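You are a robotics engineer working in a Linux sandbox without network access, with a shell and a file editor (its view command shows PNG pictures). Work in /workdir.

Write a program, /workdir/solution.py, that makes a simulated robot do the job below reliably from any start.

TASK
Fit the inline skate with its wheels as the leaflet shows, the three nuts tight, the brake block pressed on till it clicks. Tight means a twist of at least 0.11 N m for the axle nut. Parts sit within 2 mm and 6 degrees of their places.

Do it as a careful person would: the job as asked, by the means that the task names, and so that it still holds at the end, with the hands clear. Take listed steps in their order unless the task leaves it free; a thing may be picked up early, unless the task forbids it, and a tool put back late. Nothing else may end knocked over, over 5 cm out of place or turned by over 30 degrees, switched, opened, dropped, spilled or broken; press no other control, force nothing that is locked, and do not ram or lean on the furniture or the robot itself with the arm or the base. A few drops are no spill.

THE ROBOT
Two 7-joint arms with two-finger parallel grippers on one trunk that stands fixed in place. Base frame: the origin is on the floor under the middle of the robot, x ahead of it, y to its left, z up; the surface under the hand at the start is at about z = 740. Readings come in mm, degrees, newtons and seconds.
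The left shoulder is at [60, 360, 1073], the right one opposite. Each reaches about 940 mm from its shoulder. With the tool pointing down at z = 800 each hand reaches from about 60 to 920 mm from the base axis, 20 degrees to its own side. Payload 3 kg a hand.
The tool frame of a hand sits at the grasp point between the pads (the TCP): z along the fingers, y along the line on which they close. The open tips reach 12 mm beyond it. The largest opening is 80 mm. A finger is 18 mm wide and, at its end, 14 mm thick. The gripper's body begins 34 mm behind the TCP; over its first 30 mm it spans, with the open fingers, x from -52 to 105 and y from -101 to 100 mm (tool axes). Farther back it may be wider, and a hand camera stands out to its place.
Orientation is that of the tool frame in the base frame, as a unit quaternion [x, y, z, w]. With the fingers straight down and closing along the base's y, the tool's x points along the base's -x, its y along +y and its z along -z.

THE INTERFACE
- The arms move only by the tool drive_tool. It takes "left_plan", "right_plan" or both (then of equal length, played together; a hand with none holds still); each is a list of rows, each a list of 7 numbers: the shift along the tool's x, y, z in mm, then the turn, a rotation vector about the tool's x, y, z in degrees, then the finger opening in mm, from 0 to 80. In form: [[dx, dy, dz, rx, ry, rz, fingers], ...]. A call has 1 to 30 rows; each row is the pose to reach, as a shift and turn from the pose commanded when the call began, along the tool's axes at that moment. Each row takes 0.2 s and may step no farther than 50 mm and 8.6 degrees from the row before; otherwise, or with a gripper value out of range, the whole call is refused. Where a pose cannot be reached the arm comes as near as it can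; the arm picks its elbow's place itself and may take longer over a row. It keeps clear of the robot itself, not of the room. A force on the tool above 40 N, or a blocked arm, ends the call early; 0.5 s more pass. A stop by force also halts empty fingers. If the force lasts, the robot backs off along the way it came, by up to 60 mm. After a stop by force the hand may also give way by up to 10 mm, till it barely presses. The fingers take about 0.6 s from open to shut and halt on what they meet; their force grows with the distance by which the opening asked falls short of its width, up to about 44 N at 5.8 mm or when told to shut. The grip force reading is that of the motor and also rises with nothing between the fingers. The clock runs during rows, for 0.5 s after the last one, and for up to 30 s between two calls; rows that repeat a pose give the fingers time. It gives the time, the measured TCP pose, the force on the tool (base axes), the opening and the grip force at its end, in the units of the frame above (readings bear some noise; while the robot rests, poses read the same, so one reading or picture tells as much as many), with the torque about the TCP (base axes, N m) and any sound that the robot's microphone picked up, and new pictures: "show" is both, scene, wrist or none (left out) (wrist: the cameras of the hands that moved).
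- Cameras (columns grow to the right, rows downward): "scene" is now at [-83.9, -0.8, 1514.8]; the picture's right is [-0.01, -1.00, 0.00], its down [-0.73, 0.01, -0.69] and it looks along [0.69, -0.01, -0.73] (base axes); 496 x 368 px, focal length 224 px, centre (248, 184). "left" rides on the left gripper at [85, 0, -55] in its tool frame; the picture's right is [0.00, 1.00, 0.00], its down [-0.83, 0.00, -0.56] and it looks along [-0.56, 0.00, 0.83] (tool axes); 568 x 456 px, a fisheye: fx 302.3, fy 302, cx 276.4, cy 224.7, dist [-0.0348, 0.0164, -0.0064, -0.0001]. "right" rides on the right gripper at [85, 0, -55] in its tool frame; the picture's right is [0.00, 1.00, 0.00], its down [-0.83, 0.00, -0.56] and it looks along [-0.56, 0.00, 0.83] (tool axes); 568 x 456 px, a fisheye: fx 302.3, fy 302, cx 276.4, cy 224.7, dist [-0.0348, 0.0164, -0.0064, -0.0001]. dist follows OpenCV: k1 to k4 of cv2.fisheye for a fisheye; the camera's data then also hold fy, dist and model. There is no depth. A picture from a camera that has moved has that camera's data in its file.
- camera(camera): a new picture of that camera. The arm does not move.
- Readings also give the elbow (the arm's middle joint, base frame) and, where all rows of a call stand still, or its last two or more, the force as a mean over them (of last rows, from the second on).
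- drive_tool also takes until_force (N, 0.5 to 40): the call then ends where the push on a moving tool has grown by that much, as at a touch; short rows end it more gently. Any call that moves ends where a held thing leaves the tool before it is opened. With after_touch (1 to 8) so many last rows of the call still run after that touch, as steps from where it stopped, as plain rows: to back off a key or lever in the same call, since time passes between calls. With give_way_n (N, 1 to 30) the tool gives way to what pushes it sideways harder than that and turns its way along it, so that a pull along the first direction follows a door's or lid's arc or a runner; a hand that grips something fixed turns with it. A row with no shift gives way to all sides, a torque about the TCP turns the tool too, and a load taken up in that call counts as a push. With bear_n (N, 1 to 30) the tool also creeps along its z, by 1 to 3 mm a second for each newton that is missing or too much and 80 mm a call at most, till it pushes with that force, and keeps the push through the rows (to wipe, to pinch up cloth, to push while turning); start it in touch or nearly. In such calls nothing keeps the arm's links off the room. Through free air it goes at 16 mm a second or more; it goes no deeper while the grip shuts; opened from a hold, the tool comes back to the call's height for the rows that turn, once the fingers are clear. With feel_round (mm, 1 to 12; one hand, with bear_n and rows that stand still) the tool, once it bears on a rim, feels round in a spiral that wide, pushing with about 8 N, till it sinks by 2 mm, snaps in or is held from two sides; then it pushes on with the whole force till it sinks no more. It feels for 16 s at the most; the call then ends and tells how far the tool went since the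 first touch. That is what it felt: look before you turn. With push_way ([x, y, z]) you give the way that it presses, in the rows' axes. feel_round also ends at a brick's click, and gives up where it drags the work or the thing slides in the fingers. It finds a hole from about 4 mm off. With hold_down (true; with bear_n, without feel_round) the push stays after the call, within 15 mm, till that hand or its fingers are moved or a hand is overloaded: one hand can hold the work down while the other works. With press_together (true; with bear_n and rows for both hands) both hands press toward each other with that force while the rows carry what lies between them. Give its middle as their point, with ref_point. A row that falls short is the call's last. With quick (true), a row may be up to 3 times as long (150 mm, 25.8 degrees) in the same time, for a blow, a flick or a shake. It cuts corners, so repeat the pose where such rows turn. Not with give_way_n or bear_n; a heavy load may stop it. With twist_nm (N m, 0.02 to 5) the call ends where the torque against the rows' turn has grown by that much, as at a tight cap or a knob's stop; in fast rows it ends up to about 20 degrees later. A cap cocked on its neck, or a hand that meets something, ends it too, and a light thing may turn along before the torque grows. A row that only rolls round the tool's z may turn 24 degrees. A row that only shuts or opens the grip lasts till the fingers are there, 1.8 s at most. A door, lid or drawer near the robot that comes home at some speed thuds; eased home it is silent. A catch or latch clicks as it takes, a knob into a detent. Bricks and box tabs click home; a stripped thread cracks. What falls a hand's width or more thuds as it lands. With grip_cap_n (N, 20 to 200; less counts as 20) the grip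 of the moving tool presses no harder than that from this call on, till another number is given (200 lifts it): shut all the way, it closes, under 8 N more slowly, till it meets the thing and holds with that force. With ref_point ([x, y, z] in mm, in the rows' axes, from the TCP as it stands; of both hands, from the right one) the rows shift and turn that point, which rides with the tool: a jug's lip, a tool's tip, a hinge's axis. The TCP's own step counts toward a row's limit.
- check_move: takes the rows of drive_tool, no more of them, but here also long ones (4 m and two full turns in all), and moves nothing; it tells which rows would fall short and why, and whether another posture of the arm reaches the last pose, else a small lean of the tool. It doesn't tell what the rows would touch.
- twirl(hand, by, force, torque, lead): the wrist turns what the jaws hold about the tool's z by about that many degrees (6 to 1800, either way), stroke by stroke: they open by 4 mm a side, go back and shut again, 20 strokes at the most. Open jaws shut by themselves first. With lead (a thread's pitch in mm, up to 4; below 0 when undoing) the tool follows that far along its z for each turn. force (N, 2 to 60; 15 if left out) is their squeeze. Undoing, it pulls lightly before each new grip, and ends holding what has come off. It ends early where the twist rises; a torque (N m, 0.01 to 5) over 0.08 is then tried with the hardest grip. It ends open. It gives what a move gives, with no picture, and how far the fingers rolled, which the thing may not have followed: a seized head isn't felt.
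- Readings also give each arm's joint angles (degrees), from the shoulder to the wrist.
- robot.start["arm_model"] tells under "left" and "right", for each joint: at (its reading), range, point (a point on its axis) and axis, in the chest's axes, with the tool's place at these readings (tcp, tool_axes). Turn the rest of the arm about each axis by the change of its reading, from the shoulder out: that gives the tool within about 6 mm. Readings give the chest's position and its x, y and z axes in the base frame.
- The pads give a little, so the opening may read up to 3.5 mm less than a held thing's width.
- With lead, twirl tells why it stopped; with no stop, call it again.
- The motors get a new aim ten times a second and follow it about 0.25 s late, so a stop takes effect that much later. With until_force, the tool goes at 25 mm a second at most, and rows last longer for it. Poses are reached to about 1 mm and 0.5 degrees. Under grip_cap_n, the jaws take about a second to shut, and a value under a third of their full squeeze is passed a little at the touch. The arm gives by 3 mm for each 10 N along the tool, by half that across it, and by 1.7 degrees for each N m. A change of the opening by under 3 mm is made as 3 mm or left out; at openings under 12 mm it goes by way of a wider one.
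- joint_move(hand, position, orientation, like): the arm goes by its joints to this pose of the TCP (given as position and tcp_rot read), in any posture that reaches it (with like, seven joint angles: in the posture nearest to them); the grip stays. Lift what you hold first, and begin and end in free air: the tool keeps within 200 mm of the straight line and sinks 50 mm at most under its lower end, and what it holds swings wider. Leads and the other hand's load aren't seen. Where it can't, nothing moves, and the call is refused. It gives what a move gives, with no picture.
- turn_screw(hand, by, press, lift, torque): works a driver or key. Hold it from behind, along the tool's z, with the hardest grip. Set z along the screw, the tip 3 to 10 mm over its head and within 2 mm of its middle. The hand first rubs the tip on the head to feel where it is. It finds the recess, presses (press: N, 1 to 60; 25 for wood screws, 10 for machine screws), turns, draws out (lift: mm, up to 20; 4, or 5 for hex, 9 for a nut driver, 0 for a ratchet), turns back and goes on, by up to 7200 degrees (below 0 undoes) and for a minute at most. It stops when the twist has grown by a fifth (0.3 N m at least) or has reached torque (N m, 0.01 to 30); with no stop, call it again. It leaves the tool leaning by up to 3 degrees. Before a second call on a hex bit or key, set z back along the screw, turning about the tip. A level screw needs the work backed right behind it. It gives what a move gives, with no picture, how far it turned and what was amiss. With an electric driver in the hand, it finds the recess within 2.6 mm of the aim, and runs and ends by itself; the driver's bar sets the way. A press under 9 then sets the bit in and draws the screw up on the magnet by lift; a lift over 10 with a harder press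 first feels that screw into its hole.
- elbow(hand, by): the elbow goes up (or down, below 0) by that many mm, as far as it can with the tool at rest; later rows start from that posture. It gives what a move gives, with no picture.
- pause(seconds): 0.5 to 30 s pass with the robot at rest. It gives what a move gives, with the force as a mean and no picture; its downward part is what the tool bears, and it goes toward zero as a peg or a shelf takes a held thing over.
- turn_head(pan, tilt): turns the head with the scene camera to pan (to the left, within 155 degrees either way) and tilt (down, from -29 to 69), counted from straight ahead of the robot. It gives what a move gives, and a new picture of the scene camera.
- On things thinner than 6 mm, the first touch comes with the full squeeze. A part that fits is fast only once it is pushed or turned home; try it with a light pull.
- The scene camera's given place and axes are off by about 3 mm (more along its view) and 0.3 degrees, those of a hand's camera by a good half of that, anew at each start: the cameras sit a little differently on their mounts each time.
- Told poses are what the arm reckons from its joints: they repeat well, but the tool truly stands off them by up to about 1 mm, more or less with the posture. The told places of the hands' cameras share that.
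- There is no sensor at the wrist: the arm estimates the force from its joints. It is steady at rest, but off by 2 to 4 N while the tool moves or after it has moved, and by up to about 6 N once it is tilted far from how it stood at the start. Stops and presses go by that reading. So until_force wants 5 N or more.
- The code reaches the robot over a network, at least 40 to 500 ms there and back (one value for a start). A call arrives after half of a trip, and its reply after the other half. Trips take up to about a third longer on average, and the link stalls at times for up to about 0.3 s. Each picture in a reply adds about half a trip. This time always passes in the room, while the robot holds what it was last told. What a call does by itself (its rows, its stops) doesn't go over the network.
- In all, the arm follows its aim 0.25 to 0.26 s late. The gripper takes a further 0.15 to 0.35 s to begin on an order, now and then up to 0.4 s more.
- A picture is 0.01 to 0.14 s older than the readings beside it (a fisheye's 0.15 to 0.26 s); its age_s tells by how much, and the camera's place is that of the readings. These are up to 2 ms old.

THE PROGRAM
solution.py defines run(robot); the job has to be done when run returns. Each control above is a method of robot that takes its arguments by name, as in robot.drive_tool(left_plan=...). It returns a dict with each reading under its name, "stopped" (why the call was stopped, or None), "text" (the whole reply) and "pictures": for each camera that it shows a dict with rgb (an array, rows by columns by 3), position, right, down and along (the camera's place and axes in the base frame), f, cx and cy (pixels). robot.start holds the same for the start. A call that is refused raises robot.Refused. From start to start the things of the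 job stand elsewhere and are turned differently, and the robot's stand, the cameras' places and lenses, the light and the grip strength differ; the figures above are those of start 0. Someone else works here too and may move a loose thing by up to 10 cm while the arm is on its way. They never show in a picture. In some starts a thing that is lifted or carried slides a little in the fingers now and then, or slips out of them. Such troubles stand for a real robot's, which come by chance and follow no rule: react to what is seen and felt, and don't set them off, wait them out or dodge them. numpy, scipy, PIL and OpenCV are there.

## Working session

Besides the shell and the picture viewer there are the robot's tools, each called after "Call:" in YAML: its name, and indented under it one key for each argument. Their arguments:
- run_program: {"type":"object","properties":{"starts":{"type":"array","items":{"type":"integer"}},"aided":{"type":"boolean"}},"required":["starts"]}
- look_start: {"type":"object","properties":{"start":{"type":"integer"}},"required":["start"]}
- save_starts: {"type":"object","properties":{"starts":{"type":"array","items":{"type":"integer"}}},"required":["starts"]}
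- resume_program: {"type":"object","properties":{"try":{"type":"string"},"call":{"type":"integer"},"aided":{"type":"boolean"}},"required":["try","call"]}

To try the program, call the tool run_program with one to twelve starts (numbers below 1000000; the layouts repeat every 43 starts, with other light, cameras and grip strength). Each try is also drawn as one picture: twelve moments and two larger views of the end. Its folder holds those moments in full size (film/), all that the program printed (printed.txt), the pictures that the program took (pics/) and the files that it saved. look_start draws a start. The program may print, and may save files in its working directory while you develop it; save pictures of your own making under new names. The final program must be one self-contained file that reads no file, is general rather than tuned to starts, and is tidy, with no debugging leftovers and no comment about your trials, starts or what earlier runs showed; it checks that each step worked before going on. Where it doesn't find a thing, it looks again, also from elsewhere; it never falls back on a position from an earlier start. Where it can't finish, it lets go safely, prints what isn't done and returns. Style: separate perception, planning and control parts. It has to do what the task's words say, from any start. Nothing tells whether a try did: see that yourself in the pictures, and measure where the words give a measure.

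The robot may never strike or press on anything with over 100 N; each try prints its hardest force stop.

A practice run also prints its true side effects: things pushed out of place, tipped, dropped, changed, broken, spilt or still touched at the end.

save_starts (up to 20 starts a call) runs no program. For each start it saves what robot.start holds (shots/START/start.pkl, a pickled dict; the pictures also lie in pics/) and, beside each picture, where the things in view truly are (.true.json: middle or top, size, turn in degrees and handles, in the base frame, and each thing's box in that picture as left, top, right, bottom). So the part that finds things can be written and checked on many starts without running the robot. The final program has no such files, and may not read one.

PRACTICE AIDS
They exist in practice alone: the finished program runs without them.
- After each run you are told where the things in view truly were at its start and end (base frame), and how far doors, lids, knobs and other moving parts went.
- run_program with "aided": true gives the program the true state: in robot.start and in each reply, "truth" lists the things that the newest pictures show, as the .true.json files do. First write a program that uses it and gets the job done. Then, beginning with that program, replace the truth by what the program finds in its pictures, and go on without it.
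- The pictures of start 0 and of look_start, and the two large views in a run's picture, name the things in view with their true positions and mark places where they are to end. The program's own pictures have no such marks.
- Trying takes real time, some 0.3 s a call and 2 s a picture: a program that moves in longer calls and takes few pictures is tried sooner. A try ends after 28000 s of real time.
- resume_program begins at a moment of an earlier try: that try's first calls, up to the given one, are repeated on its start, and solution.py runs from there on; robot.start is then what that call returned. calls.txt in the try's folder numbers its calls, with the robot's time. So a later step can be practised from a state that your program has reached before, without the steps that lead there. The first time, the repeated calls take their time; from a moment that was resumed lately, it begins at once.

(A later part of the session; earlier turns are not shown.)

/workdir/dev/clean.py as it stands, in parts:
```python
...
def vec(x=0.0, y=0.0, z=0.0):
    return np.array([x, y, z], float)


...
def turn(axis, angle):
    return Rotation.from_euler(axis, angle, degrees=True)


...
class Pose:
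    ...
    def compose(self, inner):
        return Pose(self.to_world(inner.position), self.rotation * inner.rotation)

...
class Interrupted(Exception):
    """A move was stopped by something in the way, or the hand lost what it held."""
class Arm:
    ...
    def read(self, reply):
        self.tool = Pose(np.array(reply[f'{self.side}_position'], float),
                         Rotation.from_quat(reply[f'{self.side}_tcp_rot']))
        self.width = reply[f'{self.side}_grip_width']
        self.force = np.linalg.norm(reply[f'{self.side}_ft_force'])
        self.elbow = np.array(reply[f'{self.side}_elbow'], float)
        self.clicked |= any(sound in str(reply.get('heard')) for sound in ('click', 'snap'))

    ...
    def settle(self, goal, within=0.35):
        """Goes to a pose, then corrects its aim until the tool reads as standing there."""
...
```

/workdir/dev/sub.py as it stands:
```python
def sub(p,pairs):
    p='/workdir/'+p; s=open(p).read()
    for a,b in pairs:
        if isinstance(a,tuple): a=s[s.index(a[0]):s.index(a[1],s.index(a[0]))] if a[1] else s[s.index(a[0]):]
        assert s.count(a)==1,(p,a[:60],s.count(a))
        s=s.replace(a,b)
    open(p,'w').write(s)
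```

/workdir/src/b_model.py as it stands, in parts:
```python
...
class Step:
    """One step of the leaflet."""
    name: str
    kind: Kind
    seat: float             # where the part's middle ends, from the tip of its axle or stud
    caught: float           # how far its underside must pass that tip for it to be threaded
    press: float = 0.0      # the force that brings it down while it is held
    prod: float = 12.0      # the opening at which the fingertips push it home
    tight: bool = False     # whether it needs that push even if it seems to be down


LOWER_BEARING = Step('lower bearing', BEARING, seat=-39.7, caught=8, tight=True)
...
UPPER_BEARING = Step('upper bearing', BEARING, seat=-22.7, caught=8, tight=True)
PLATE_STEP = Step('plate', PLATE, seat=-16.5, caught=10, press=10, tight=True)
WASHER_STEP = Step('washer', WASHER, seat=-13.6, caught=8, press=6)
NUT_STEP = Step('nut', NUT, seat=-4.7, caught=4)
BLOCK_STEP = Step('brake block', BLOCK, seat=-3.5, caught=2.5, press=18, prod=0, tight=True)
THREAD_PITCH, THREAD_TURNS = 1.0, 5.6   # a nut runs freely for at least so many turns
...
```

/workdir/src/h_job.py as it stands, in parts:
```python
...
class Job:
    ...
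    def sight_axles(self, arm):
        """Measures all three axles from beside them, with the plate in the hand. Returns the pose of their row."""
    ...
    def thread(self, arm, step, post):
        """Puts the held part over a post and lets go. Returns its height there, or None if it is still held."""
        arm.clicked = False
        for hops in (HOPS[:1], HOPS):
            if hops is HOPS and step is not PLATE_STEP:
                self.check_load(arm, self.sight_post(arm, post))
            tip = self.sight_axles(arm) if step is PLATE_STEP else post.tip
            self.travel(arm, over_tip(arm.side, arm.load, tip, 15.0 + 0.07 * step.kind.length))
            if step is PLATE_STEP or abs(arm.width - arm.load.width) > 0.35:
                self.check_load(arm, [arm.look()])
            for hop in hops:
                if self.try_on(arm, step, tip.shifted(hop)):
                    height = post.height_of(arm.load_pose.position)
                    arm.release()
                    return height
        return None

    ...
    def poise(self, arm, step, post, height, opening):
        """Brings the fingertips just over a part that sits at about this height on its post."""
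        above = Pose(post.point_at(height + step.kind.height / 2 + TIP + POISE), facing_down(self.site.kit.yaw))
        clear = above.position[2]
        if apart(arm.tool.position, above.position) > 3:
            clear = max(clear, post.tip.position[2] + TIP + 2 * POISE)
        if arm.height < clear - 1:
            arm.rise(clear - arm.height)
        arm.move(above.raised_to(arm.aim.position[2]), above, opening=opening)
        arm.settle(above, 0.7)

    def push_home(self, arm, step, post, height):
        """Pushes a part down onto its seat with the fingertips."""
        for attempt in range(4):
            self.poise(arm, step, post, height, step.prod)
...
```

```bash
cd /workdir && cat dev/build.sh dev/stop1.py dev/stop2.py dev/trace.py dev/sum.sh dev/full.sh; ls runs | tail -30; sed -n 305,342p src/f_plan.py
```

```text
#!/bin/bash
# build.sh [hooks...]: writes solution.py, with dev hooks appended if named
cd /workdir/src; cat a_head.py b_model.py c_view.py d_cal.py e_detect.py f_plan.py g_control.py h_job.py > /workdir/dev/clean.py
cp /workdir/dev/clean.py /workdir/solution.py
for h in "$@"; do cat /workdir/dev/$h.py >> /workdir/solution.py; done
python3 -m py_compile /workdir/solution.py && wc -l /workdir/solution.py
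SKIP = lambda step, post: post not in ('toe axle', 'brake stud') or step in (WASHER_STEP, NUT_STEP)
SKIP = lambda step, post: False


# ---- development hooks ----
import time as _time, pickle as _pickle, traceback as _tb, functools as _ft
np.set_printoptions(suppress=True, precision=2, linewidth=220)
_S = dict(call=0, t=0.0, views=[], truth=[], t0=_time.time(), job=None)
_LOG = open('log.txt', 'w')
STOP_AT = None
SKIP = None
RESUME = None
def log(*a):
    print(f"[{_S['call']} {_S['t']:.0f}s]", *a, file=_LOG, flush=True)
def _rel(p):
    j = _S['job']
    return (j.site.kit.to_local(p) if j and j.site else np.array(p)).round(1)
def _pp(p): return (p.position.tolist(), p.rotation.as_quat().tolist())
def _up(t): return Pose(np.array(t[0]), Rotation.from_quat(t[1]))
class _Proxy:
    def __init__(s, r): s._r = r; s.start = r.start; s.Refused = r.Refused
    def __getattr__(s, n):
        f = getattr(s._r, n)
        def g(**k):
            rep = f(**k); _S['call'] += 1; _S['t'] = rep.get('t', _S['t'])
            if rep.get('truth'): _S['truth'] = rep['truth']
            if n not in ('camera', 'turn_head'):
                side = k.get('hand') or ('left' if 'left_plan' in k else 'right')
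                o = {a: b for a, b in k.items() if not a.endswith('_plan') and a != 'hand'}
                R = Rotation.from_quat(rep[side + '_tcp_rot'])
                st = (rep['stopped'] or '').replace('the force on the tool changed by as much as was asked', 'TOUCH').replace("; the commanded pose now lies on the row's line, as far along as the tool got", '').replace('stopped in ', '')[:150]
                log('   ', n[:5], side[0], len(k.get(side + '_plan', [])), o or '', np.array(rep[side + '_position']), 'h%.1f' % heading_of(R), 't%.1f' % (180 - Pose(vec(), R).tilt),
                    'w', rep[side + '_grip_width'], 'F', np.array(rep[side + '_ft_force']).round(0), 'e%.0f' % elbow_swing(side, Pose(np.array(rep[side + '_position']), R), np.array(rep[side + '_elbow'])), st, rep.get('heard') or '')
            if n == 'twirl':
                if s._r.start.get('truth'):
                    tr = s._r.camera(camera=k['hand']).get('truth') or []; _S['call'] += 1
                    _S['views'].append((_S['call'],) + _S['views'][-1][1:])
                else: tr = []
                p = np.array(rep[k['hand'] + '_position'])
                log('  rolled', rep.get('fingers rolled'), rep.get('strokes'), [(t['centre'], t.get('yaw')) for t in tr if 'nut' in t['name'] and 'centre' in t and apart(t['centre'], p) < 10], rep.get('heard') or '')
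            return rep
        return g
def _wrap(owner, name, show):
    f = owner[name] if isinstance(owner, dict) else getattr(owner, name)
    static = not isinstance(owner, dict) and isinstance(owner.__dict__[name], staticmethod)
    def g(*a, **k):
        t = _time.process_time(); r = f(*a, **k); d = _time.process_time() - t
        try: m = show(r, *a, **k)
        except Exception as e: m = 'show failed %r' % e
        if m is not None: log(name, m, '(%.1fs cpu)' % d if d > 1 else '')
        return r
    if isinstance(owner, dict): owner[name] = g
    else: setattr(owner, name, staticmethod(g) if static else g)
def _err(p):
    c = [t for t in _S['truth'] if 'centre' in t]
    if not c: return ''
    t = min(c, key=lambda t: np.linalg.norm(np.array(t['centre']) - p))
    if np.linalg.norm(np.array(t['centre']) - p) > 15: return ''
    return 'err %s %s tilt %s' % (t['name'], (p - np.array(t['centre'])).round(1), t.get('tilt'))
def _fit(f): return '%s tilt %.1f sup %.2f n %d %s' % (_rel(f.pose.position), f.pose.tilt, f.support, f.runs, _err(f.pose.position))
def _look(r, arm):
    _S['views'].append((_S['call'], arm.side, _pp(r.tool), r.opening, _pp(arm.mount)))
    _pickle.dump(_S['views'], open('views.pkl', 'wb'))
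_wrap(Arm, 'look', _look)
_G = globals()
_wrap(_G, 'find_kit', lambda r, v: r and (r.position, r.yaw))
_wrap(_G, 'calibrate', lambda r, *a: r and ('mount', r[0].position - CAMERA_MOUNT.position, (r[0].rotation * CAMERA_MOUNT.rotation.inv()).as_rotvec(degrees=True), 'pattern', r[1].position, round(r[1].yaw, 2)) or 'FAILED')
_wrap(_G, 'recognise', lambda r, v, k, *a: '%s views %d %s' % (k.name, len(v), _fit(r)))
_wrap(_G, 'detect', lambda r, v, k, s, w: '%s wanted %d: %s' % (k.name, w, [(_rel(t.pose.position).tolist(), round(t.pose.tilt)) for t in r]))
_wrap(_G, 'measure_post', lambda r, v, p, reach: '%s views %d reach %.0f sup %.2f tip %s' % (p.name, len(v), reach, r, _rel(p.tip.position)))
_wrap(_G, 'plan_set_down', lambda r, *a: r and '%s h%.0f t%.0f' % (_rel(r.position), heading_of(r.rotation), 180 - r.tilt))
_wrap(Job, 'check_load', lambda r, arm, v: 'views %d load %s tilt %.1f yaw %.1f w %.1f %s' % (len(v), arm.load.pose.position, arm.load_pose.tilt, arm.load_pose.yaw, arm.load.width, _err(arm.load_pose.position)))
_wrap(Job, 'pick', lambda r, j, arm, th, g: '%s %s ok=%s h%.0f t%.0f open %.0f exact %s rel %.0f cost %.1f' % (th.kind.name, arm.side, r, heading_of(g.tool.rotation), 180 - g.tool.tilt, g.opening, g.exact, g.release, g.cost))
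_wrap(Job, 'try_on', lambda r, arm, step, tip: '%s ok=%s height %.1f (seat %.1f)' % (step.name, r, arm.load_pose.position[2] - tip.position[2], step.seat))
_wrap(Post, 'proud', lambda r, p, step, h: '%s %.1f' % (step.name, r))
_wrap(Job, 'find_on_post', lambda r, *a: str(r))
_wrap(Job, 'feel_surface', lambda r, *a: '%.2f' % r)
_wrap(_G, 'find_leaflet', lambda r, *a: r and (_rel(r.position).tolist(), round(r.yaw, 1)) or 'FAILED')
_loc = locate
def locate(views, shape, guess, reach, *a, **k):
    f = _loc(views, shape, guess, reach, *a, **k)
    import sys
    if sys._getframe(1).f_code.co_name in ('check_load', 'find_on_post'): log('  locate reach', reach, _fit(f), 'moved', (f.pose.position - guess.position).round(1))
    return f
_STEPS = {s.name: s for s in (LOWER_BEARING, SPACER_STEP, WHEEL_STEP, UPPER_BEARING, PLATE_STEP, WASHER_STEP, NUT_STEP, BLOCK_STEP)}
_KINDS = {s.kind.name: s.kind for s in _STEPS.values()}
def _dump(j):
    s = j.site
    return dict(kit=_pp(s.kit), leaflet=(_pp(s.leaflet), s.leaflet_play), things=[(t.kind.name, _pp(t.pose)) for t in s.things], posts=[(_pp(p.tip), [d.name for d in p.done]) for p in s.axles + [s.stud]],
                arms={k: (_pp(a.mount), _pp(a.aim), a.opening) for k, a in j.arms.items()}, parked=list(j.parked), to_fit={k.name: n for k, n in j.to_fit.items()},
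                to_do=[(st.name, p) for st, p in j.to_do], call=_S['call'])
def _restore(j, d):
    s = j.site = Site(_up(d['kit'])); s.things = [Thing(_KINDS[k], _up(p)) for k, p in d['things']]
    for p, (tip, done) in zip(s.axles + [s.stud], d['posts']): p.tip, p.done = _up(tip), [_STEPS[n] for n in done]
    for k, (m, aim, o) in d['arms'].items(): a = j.arms[k]; a.mount, a.aim, a.opening = _up(m), _up(aim), o
    if 'leaflet' in d: s.leaflet, s.leaflet_play = _up(d['leaflet'][0]), d['leaflet'][1]
    j.parked = set(d['parked']); j.to_fit = {_KINDS[k]: n for k, n in d['to_fit'].items()}; j.to_do = [(_STEPS[n], p) for n, p in d['to_do']]
    _S['call'] = d['call']
_set_up, _fitstep = Job.set_up, Job.fit
def _set_up2(j):
    _S['job'] = j
    if RESUME: _restore(j, RESUME)
    else: _set_up(j)
    if SKIP: j.to_do = [x for x in j.to_do if not SKIP(*x)]
def _fit2(j, step, post):
    _S.setdefault('states', []).append(_dump(j)); _pickle.dump(_S['states'], open('states.pkl', 'wb'))
    log('=====', step.name, post.name, 'real %.0f min' % ((_time.time() - _S['t0']) / 60))
    if STOP_AT and STOP_AT(step, post): raise Unfinished('the development stop was reached')
    _fitstep(j, step, post)
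Job.set_up, Job.fit = _set_up2, _fit2
_run, _print = run, print
def run(robot):
    def p(*a, **k):
        _print(*[str(x)[:160] for x in a], **k)
        if 'file' not in k: log('PRINT', *a)
    _G['print'] = p
    try: _run(_Proxy(robot))
    except Exception:
        _print('CRASH', _tb.format_exc()[-120:]); log(_tb.format_exc())
    _print('calls', _S['call'], 'robot time', _S['t'], 'real min %.1f' % ((_time.time() - _S['t0']) / 60))
#!/bin/bash
# sum.sh run_dir [from] [to]: log without plain drives
awk -v a=${2:-0} -v b=${3:-99999} '{c=substr($1,2)+0} c>=a && c<=b' $1/log.txt | grep -v -E '^\[[0-9]+ [0-9]+s\] +drive' | grep -v '  locate' | sed -e 's/ err [a-z ]*\[/ e[/' -e 's/np.float64//g' | cut -c1-${W:-150}
#!/bin/bash
awk -v a=${2:-0} -v b=${3:-99999} '{c=substr($1,2)+0} c>=a && c<=b' $1/log.txt | sed -e "s/{'until_force': 5.0}/UF/" -e "s/{'bear_n': \([0-9.]*\), 'give_way_n': [0-9.]*}/B\1/" -e 's/     drive//' -e 's/ ([a-z]* hand)//' | cut -c1-${W:-170}
037_start215
037_start220
037_start221
037_start222
037_start229
037_start261
038_start107
038_start113
038_start115
038_start116
038_start222
038_start229
038_start261
038_start262
038_start263
038_start264
038_start265
038_start266
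039_start301
039_start302
039_start303
039_start304
039_start305
039_start306
039_start307
039_start308
039_start309
039_start310
039_start311
039_start312

def grasp_poses(thing, rotation):
    """Where the tool may go to hold a thing: pairs of its pose and the point of the pads that has to reach down."""
    kind, middle = thing.kind, thing.pose.position
    if thing.pose.tilt > LEVEL:
        yield Pose(middle - rotation.apply(5 * UP), rotation), TIP * UP
    elif not kind.is_flat:
        yield Pose(middle - rotation.apply(kind.grip * UP), rotation), TIP * UP
    else:
        corner = leading_edge(rotation)
        for along in PLATE_HOLDS if kind.length else (0.0,):
            place = thing.pose.to_world(vec(0, along, kind.grip - TIP))
            yield Pose(place - rotation.apply(corner), rotation), corner


def plan_grasp(site, thing, fitter):
    """The best grasp on a thing that the arm on the fitter's side is to fit, or None."""
    kind, obstacles, grasps = thing.kind, site.obstacles(without=thing), []
    floor = min(0.0, site.height_over_floor(thing.pose.to_world(body_points(kind))))
    ways = [(side, *way) for side in SIDES for way in grasp_rotations(site, thing, side)]
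    for side, rotation, exact, release, cost in ways:
        for (wanted, pad), opening in product(grasp_poses(thing, rotation), (kind.width + 14, kind.width + 8)):
            gap = site.height_over_floor(wanted.to_world(finger_points(opening, FINGER_SECTIONS[:1]))) - floor
            tool = wanted.shifted(UP * max(0.0, 1.0 - gap))
            spare = reach_to_spare(side, tool)
            highest_pad = tool.to_world(pad)[2] + 0.5 * kind.width * abs(rotation.apply(vec(y=1))[2])
            if spare < ROUGH_REACH or highest_pad > thing.pose.position[2] + max(kind.height / 2 - 3, 0.5):
                continue
            room = min(site.clearance(tool.to_world(hand_points(opening)), obstacles),
                       site.height_over_floor(tool.to_world(HAND_BODY)))
            if room > -1.0:
                direct = exact and side == fitter and spare > EXACT_REACH
                price = (cost + 2.0 * max(0.0, 8 - room) + 10 * max(0.0, 2 - room) + 0.5 * (kind.width + 14 - opening)
                         + 0.5 * max(0.0, apart(tool.position, thing.pose.position) - 30)
                         + 20 * sum(tool.is_near(failed, 8.0, 12.0) for failed in site.failed_grasps)
                         + 20 / spare + (0 if direct else 25 + 5 * (side != site.side_of(tool.position))))
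                grasps.append(Grasp(side, tool, opening, price, direct, release, gap < 1 and kind.is_flat))
    return min(grasps, key=lambda grasp: grasp.cost, default=None)
```

```bash
cd /workdir && for d in runs/039_start30{1,2,8}; do n=$(grep -n '===== brake' $d/log.txt | head -1 | cut -d'[' -f2 | cut -d' ' -f1); echo $d $n; dev/full.sh $d $n | tail -42 | cut -c1-140; done 2>&1 | head -140; for d in runs/039_*; do grep -m1 find_kit $d/log.txt | cut -c1-100; done
```

```text
runs/039_start301 677
[678 1559s] r 3  [608.   99.5 859.5] h-0.1 t0.3 w 0.0 F [-1. -2.  0.] e0  
[680 1562s] r 5  [612.7 175.5 851. ] h-0.1 t0.3 w 0.0 F [-1. -1.  0.] e1  
[681 1562s] measure_post brake stud views 2 reach 4 sup 0.53 tip [ 97.7 127.8  56.2] 
[682 1565s] r 2  [612.3 176.3 879.5] h-0.1 t0.3 w 0.0 F [-1. -1.  0.] e0  
[683 1570s] r 18  [ 750.4 -379.7  833.8] h-0.1 t0.3 w 48.3 F [-1. -1.  0.] e4  
[685 1572s] r 4  [ 705.1 -424.6  815. ] h-0.1 t0.3 w 48.3 F [-1. -1.  0.] e4  
[686 1572s] recognise brake block views 2 [ 213.1 -434.    11.6] tilt 0.0 sup 0.70 n 108  
[687 1576s] r 3  [ 705.3 -424.4  798.7] h-0.1 t0.3 w 48.3 F [-1. -1.  0.] e4  
[688 1578s] r 2  [ 706.8 -425.3  796.8] h-0.1 t0.4 w 48.3 F [-1. -2.  1.] e4  
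[689 1579s] r 3  [ 706.4 -424.2  797.5] h-0.5 t0.2 w 48.3 F [-1. -2.  0.] e4  
[690 1581s] r 3  [ 706.8 -424.7  797.3] h-0.3 t0.2 w 48.3 F [ 0. -2.  0.] e4  
[691 1582s] r 3  [ 706.3 -424.5  796.3] h0.1 t0.3 w 48.3 F [ 1. -1.  0.] e4  
[692 1585s] r 11 UF [ 705.9 -424.5  778.4] h0.1 t0.3 w 48.3 F [-0. -1.  0.] e4  
[693 1588s] r 2  [ 705.9 -424.4  778.5] h0.1 t0.3 w 29.7 F [-0. -1.  1.] e4  
[694 1590s] r 5  [ 706.  -424.5  818.6] h0.1 t0.3 w 29.7 F [-1. -1. -1.] e4  
[695 1590s] check_load views 1 load [-0.19 -1.46 13.91] tilt 0.2 yaw -0.0 w 29.7  
[695 1590s] pick brake block right ok=True h-0 t0 open 48 exact True rel 0 cost 0.1 
[696 1593s] r 9  [ 537.3 -164.9  802.9] h-0.2 t0.4 w 29.7 F [-1. -1.  0.] e2  
[697 1596s] r 10  [538.  139.4 802.2] h-0.2 t0.4 w 29.7 F [-1. -1.  1.] e0  
[698 1598s] r 6  [595.  138.8 849.7] h-0.2 t0.2 w 29.7 F [-0. -2.  0.] e0  
[699 1600s] r 2  [592.3 139.  838.2] h-0.2 t0.2 w 32.2 F [ 0. -0.  0.] e0  
[700 1602s] r 3  [593.3 140.  838.2] h-0.2 t0.2 w 32.9 F [-0. -1.  1.] e0  
[701 1603s] r 3  [592.9 138.4 837.8] h-0.1 t0.3 w 32.9 F [-0. -1. -0.] e0  
[702 1605s] r 3  [592.3 139.2 838.6] h-0.2 t0.2 w 32.9 F [-0. -2.  1.] e0  
[703 1606s] r 3  [592.8 139.2 838.6] h-0.2 t0.2 w 32.9 F [-0. -1. -0.] e0  
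[704 1608s] r 9 UF [592.6 139.  833.5] h-0.2 t0.2 w 32.5 F [-0. -2.  1.] e0 row 5: TOUCH 
[705 1611s] r 8 B18 [594.6 138.4 826.1] h-0.3 t0.4 w 32.9 F [-2. -6. 16.] e0  
[706 1613s] r 8 B18 [594.  138.5 824.6] h-0.3 t0.5 w 32.5 F [-1. -2. 18.] e0  
[707 1616s] r 8 B18 [592.7 138.1 818.1] h-0.0 t0.8 w 32.5 F [-2. -2. 16.] e1  
[708 1618s] r 5 B4.0 [592.5 137.7 818.2] h0.1 t0.6 w 32.5 F [-1. -0.  5.] e0  
[708 1618s] try_on brake block ok=True height -4.4 (seat -3.5) 
[709 1620s] r 2  [591.9 139.3 818.5] h0.3 t0.8 w 37.8 F [1. 2. 1.] e0  
[710 1622s] r 2  [592.2 136.9 831.4] h-0.2 t0.4 w 38.5 F [-0. -1.  1.] e0  
[711 1623s] r 2  [592.9 136.8 834.1] h-0.2 t0.4 w 38.5 F [-1. -2. -0.] e0  
[712 1624s] r 3  [592.8 137.8 833.8] h-0.2 t0.4 w 0.0 F [-1. -2. -0.] e0  
[713 1626s] r 2  [592.8 137.8 833.9] h-0.2 t0.4 w 0.0 F [-1. -2. -0.] e0  
[714 1631s] r 22 {'until_force': 30.0} [594.9 137.9 828. ] h-0.2 t0.4 w 0.0 F [-1. -2.  3.] e0 row 21: TOUCH snap
[714 1631s] proud brake block -1.8 
[715 1632s] r 2  [594.5 137.9 832. ] h-0.2 t0.4 w 0.0 F [-0. -2. -0.] e0  
[716 1634s] r 2  [595.4 137.2 868.5] h-0.2 t0.0 w 0.0 F [ 0. -2.  1.] e0  
[717 1639s] r 18  [ 431.7 -480.4 1000.8] h0.3 t0.4 w 79.4 F [-0. -1.  1.] e11  
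[717 1639s] PRINT The skate is fitted.
runs/039_start302 788
[796 1539s] r 4  [ 670.3 -293.2  812.7] h-0.5 t0.1 w 47.8 F [0. 0. 1.] e4  
[797 1539s] recognise brake block views 2 [ 176.8 -299.    10.2] tilt 0.0 sup 0.00 n 0  (1.1s cpu)
[798 1542s] r 4  [ 660.2 -293.2  901.9] h-0.3 t14.8 w 79.7 F [-0.  1. -0.] e4  
[800 1543s] r 4  [ 720.3 -238.6  901.7] h-0.2 t14.9 w 79.7 F [-0.  1. -1.] e6  
[802 1545s] r 5  [ 719.7 -348.7  902.1] h-0.5 t14.8 w 79.7 F [ 0.  0. -1.] e4  
[803 1545s] recognise brake block views 3 [ 166.4 -246.3   12.5] tilt 0.0 sup 0.70 n 84  
[803 1545s] detect brake block wanted 1: [([166.4, -246.3, 12.5], 0)] (1.1s cpu)
[804 1549s] r 5  [ 704.9 -281.5  832.1] h-0.5 t0.0 w 47.8 F [-1.  1.  0.] e5  
[806 1550s] r 4  [ 660.7 -236.5  813.1] h-0.5 t0.0 w 47.8 F [ 1. -0.  1.] e5  
[807 1550s] recognise brake block views 2 [ 166.5 -246.2   12.1] tilt 0.0 sup 0.71 n 112  (1.0s cpu)
[808 1554s] r 3  [ 660.8 -236.4  796.4] h-0.5 t0.0 w 47.8 F [ 0.  1. -0.] e5  
[809 1555s] r 2  [ 660.8 -236.4  796.5] h-0.5 t0.0 w 47.8 F [ 0.  1. -0.] e5  
[810 1556s] r 3  [ 659.9 -236.1  796.7] h-0.2 t0.1 w 47.8 F [-1. -0. -1.] e5  
[811 1559s] r 11 UF [ 660.1 -236.4  778.4] h-0.2 t0.1 w 47.8 F [-0. -0.  0.] e5  
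[812 1561s] r 2  [ 660.1 -236.4  778.6] h-0.2 t0.2 w 29.5 F [-1. -0. -0.] e5  
[813 1562s] r 5  [ 659.6 -236.5  818.6] h-0.2 t0.2 w 29.5 F [ 0.  1. -2.] e4  
[814 1562s] check_load views 1 load [-0.03  1.54 14.2 ] tilt 0.0 yaw 0.2 w 29.5  
[814 1562s] pick brake block right ok=True h-0 t0 open 48 exact True rel 0 cost 0.1 
[815 1565s] r 6  [ 535.8 -164.4  802.2] h-0.2 t0.1 w 29.5 F [0. 2. 1.] e4  
[816 1568s] r 10  [538.1 137.6 801.6] h-0.2 t0.1 w 29.5 F [ 0.  0. -0.] e9  
[817 1570s] r 6  [592.9 136.2 850.9] h-0.1 t0.2 w 29.5 F [-1.  0. -0.] e9  
[818 1571s] r 2  [592.2 136.2 838.5] h-0.1 t0.3 w 31.9 F [ 0.  0. -0.] e9  
[819 1572s] r 3  [593.  136.3 838.4] h-0.1 t0.2 w 32.6 F [-1.  1. -0.] e9  
[820 1573s] r 3  [592.4 137.1 837.9] h-0.2 t0.3 w 32.6 F [1. 1. 1.] e9  
[821 1574s] r 3  [592.1 135.9 838.5] h-0.1 t0.4 w 32.6 F [ 0. -0. -1.] e9  
[822 1576s] r 3  [592.9 136.3 839. ] h-0.1 t0.3 w 32.6 F [-0. -0. -1.] e9  
[823 1577s] r 9 UF [592.6 137.3 833.3] h-0.1 t0.3 w 32.6 F [-0.  1.  1.] e9 row 5: TOUCH 
[824 1580s] r 8 B18 [592.6 138.  819.4] h0.0 t0.5 w 32.4 F [-2.  2. 16.] e9  
[825 1581s] r 5 B4.0 [592.4 137.8 819.5] h0.1 t0.5 w 32.4 F [2. 4. 4.] e9  
[825 1581s] try_on brake block ok=True height -3.3 (seat -3.5) 
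[826 1583s] r 2  [591.6 139.9 820.5] h0.2 t0.5 w 38.2 F [2. 3. 2.] e9  
[827 1584s] r 2  [592.2 137.8 831.7] h0.2 t0.3 w 38.4 F [ 1. -0. -1.] e9  
[828 1585s] r 2  [592.1 137.8 834.7] h0.2 t0.3 w 38.4 F [ 0.  0. -2.] e9  
[829 1586s] r 3  [592.5 137.4 835.1] h-0.5 t0.4 w 0.0 F [ 0.  0. -0.] e9  
[830 1588s] r 2  [592.5 137.4 835.1] h-0.3 t0.3 w 0.0 F [ 0.  1. -1.] e9  
[831 1589s] r 3  [593.1 138.  834.8] h-0.0 t0.3 w 0.0 F [ 1.  1. -0.] e9  
[832 1594s] r 22 {'until_force': 30.0} [592.9 137.8 828.1] h-0.0 t0.3 w 0.0 F [-1. -0.  3.] e9 row 22: TOUCH snap
[832 1594s] proud brake block -1.5 
[833 1595s] r 2  [593.  137.7 832.1] h-0.0 t0.3 w 0.0 F [ 0. -0. -1.] e9  
[834 1596s] r 2  [593.6 137.8 868.2] h-0.0 t0.2 w 0.0 F [-0.  1. -0.] e9  
[835 1601s] r 18  [ 429.5 -481.1  996. ] h-0.0 t0.2 w 79.7 F [ 1.  2. -1.] e5  
[835 1601s] PRINT The skate is fitted.
runs/039_start308 927
[975 1882s] l 3  [742.   85.8 837.4] h-0.0 t0.1 w 32.7 F [ 2.  1. -2.] e2  
[976 1883s] l 3  [741.6  86.6 838. ] h0.3 t0.1 w 32.7 F [ 3.  0. -2.] e2  
[977 1885s] l 9 UF [741.7  87.  832.4] h0.3 t0.1 w 32.7 F [ 3.  1. -0.] e2 row 5: TOUCH 
[978 1887s] l 8 B18 [742.6  87.8 819.6] h0.1 t0.4 w 32.7 F [ 1.  2. 14.] e2  
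[979 1890s] l 8 B18 [742.3  87.8 816.5] h0.1 t0.6 w 32.7 F [ 2.  1. 17.] e2  
[980 1891s] l 5 B4.0 [741.8  87.9 816.8] h0.2 t0.4 w 32.7 F [ 7. -2.  3.] e2  
[980 1891s] try_on brake block ok=True height -5.3 (seat -3.5) 
[981 1893s] l 2  [742.   90.2 817.4] h0.2 t0.3 w 38.1 F [2. 2. 0.] e2  
[982 1894s] l 2  [739.9  89.  826.8] h0.3 t0.7 w 38.4 F [ 3.  2. -5.] e2  
[983 1896s] l 2  [739.8  88.2 833.8] h0.3 t0.7 w 38.7 F [ 1.  1. -5.] e2  
[984 1898s] l 3  [743.   87.5 834.9] h0.1 t0.6 w 32.4 F [ 3. -1. -3.] e2  
[985 1899s] l 2  [743.6  88.6 832.2] h0.0 t0.4 w 32.4 F [ 1. -1. -2.] e2  
[986 1903s] l 22 {'until_force': 30.0} [743.3  89.2 827.7] h0.1 t0.5 w 32.4 F [-4.  2. -0.] e2 row 20: TOUCH 
[986 1903s] proud brake block -1.5 
[987 1904s] l 2  [743.6  88.8 832.8] h0.1 t0.8 w 32.4 F [1. 3. 0.] e1  
[988 1906s] l 3  [743.4  88.9 830.9] h0.1 t0.8 w 32.4 F [ 1.  1. -0.] e1  
[989 1908s] l 2  [743.1  88.2 832.6] h0.1 t0.4 w 32.4 F [0. 2. 0.] e2  
[990 1912s] l 22 {'until_force': 30.0} [742.8  88.6 826.1] h0.1 t0.5 w 32.4 F [-4.  3.  4.] e2 row 20: TOUCH 
[990 1912s] proud brake block -3.1 
[991 1914s] l 2  [742.7  88.2 830.5] h0.1 t0.4 w 32.4 F [ 0. -0. -0.] e2  
[992 1915s] l 3  [742.7  88.2 830.4] h0.1 t0.4 w 32.4 F [0. 0. 0.] e2  
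[993 1916s] l 2  [742.7  88.2 830.4] h0.1 t0.4 w 32.4 F [ 0. -0.  0.] e2  
[994 1921s] l 22 {'until_force': 30.0} [742.6  88.5 825.2] h0.1 t0.6 w 32.4 F [-2.  1.  3.] e2 row 19: TOUCH 
[994 1921s] proud brake block -4.0 
[995 1922s] l 2  [742.6  88.5 829.7] h0.1 t0.4 w 32.4 F [-0.  0. -0.] e2  
[995 1922s] PRINT Trying again, as the brake block is not to be felt on the brake stud
[996 1923s] l 2  [742.6  88.4 829.8] h0.1 t0.5 w 40.5 F [ 0.  0. -0.] e2  
[997 1924s] l 2  [743.2  88.6 865. ] h0.1 t0.5 w 40.5 F [2. 1. 0.] e2  
[998 1925s] l 3  [762.3 126.4 852.3] h0.1 t0.4 w 40.5 F [ 2. -0.  0.] e2  
[1000 1927s] l 4  [760.3  50.5 856.6] h0.1 t0.4 w 40.5 F [0. 0. 1.] e1  
[1002 1929s] l 2  [760.2  50.1 868.7] h0.1 t0.4 w 40.5 F [ 1. -0. -0.] e1  
[1003 1930s] l 5  [786.4  88.  869.6] h0.1 t0.4 w 40.5 F [ 1. -0. -1.] e1  
[1004 1930s]   locate reach 1.5 [ 97.7 128.5  55.5] tilt 2.2 sup 0.79 n 173  moved [ 0.6  0.5 -4.3]
[1004 1930s] find_on_post -0.3200320275999502 
[1005 1933s] l 5  [742.8  88.2 836.6] h0.1 t0.4 w 0.0 F [ 2.  1. -2.] e1  
[1006 1934s] l 2  [742.8  88.2 836.6] h0.1 t0.4 w 0.0 F [ 2.  1. -2.] e1  
[1007 1938s] l 24 {'until_force': 30.0} [743.4  87.9 831.6] h0.2 t0.6 w 0.0 F [3. 0. 0.] e2 row 18: TOUCH snap
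[1007 1938s] proud brake block 2.4 
[1008 1939s] l 2  [742.6  88.1 835.8] h0.2 t0.3 w 0.0 F [ 3. -0. -2.] e1  
[1009 1941s] l 2  [742.5  88.1 859.9] h0.2 t0.3 w 0.0 F [ 4. -1.  1.] e1  
[1010 1945s] l 15  [428.4 479.6 998.6] h0.1 t0.3 w 79.5 F [ 2. -0.  1.] e7  
[1010 1945s] PRINT The skate is fitted.
[3 5s] find_kit (array([493.94,  11.54, 752.  ]), 0.0) 
[3 5s] find_kit (array([496.85,  11.01, 752.  ]), 0.0) 
[3 5s] find_kit (array([ 544.84, -138.93,  752.  ]), 0.0) 
[3 4s] find_kit (array([592.91, -39.66, 752.  ]), 0.0) 
[3 5s] find_kit (array([493.85, -41.69, 752.  ]), 0.0) 
[3 4s] find_kit (array([596.27,  10.15, 752.  ]), 0.0) 
[3 5s] find_kit (array([543.55,  11.5 , 752.  ]), 0.0) 
[3 5s] find_kit (array([644.31, -41.04, 752.  ]), 0.0) 
[3 5s] find_kit (array([493.44, -89.79, 752.  ]), 0.0) 
[3 5s] find_kit (array([493.21,   8.21, 752.  ]), 0.0) 
[3 4s] find_kit (array([593.25, -93.47, 752.  ]), 0.0) 
[3 4s] find_kit (array([494.01, -90.79, 752.  ]), 0.0) 
```

```bash
cd /workdir && rm -rf dev/src_039 && cp -r src dev/src_039 && cat > /tmp/e.py <<'EOF'
exec(open('/workdir/dev/sub.py').read())
sub('src/b_model.py',[
("""    tight: bool = False     # whether it needs that push even if it seems to be down
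""","""    tight: bool = False     # whether it needs that push even if it seems to be down
    yaw: float = 0.0        # how the hand is turned meanwhile, for its fingers to miss what is fitted nearby
"""),
("press=18, prod=0, tight=True)","press=18, prod=0, tight=True, yaw=-50)")])
sub('src/h_job.py',[
("""            tip = self.sight_axles(arm) if step is PLATE_STEP else post.tip
""","""            tip = self.sight_axles(arm) if step is PLATE_STEP else post.tip.compose(Pose(vec(), turn('z', step.yaw)))
"""),
("""        arm.settle(above, 0.7)

    def push_home""","""        arm.settle(above, 0.7)
        if arm.width > opening + 4:
            raise Interrupted(f'the fingers closed on the {step.name} instead of above it')

    def push_home""")])
EOF
python3 /tmp/e.py
cat > dev/stop2.py <<'EOF'
SKIP = lambda step, post: post not in ('heel axle', 'brake stud') or step in (WASHER_STEP, NUT_STEP, UPPER_BEARING)
EOF
dev/build.sh trace stop2; python3 dev/lint.py
# widths at which prods began in run 039
cat runs/039_*/log.txt | grep "until_force': 30" | sed -e 's/.* w \([0-9.]*\) F.*/\1/' | awk '{printf "%d\n",$1+0.5}' | sort -n | uniq -c | tr '\n' ';'
```

```text
1951 /workdir/solution.py
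     12 0;      3 10;    117 12;     23 24;     16 25;      3 32;      1 33;
```

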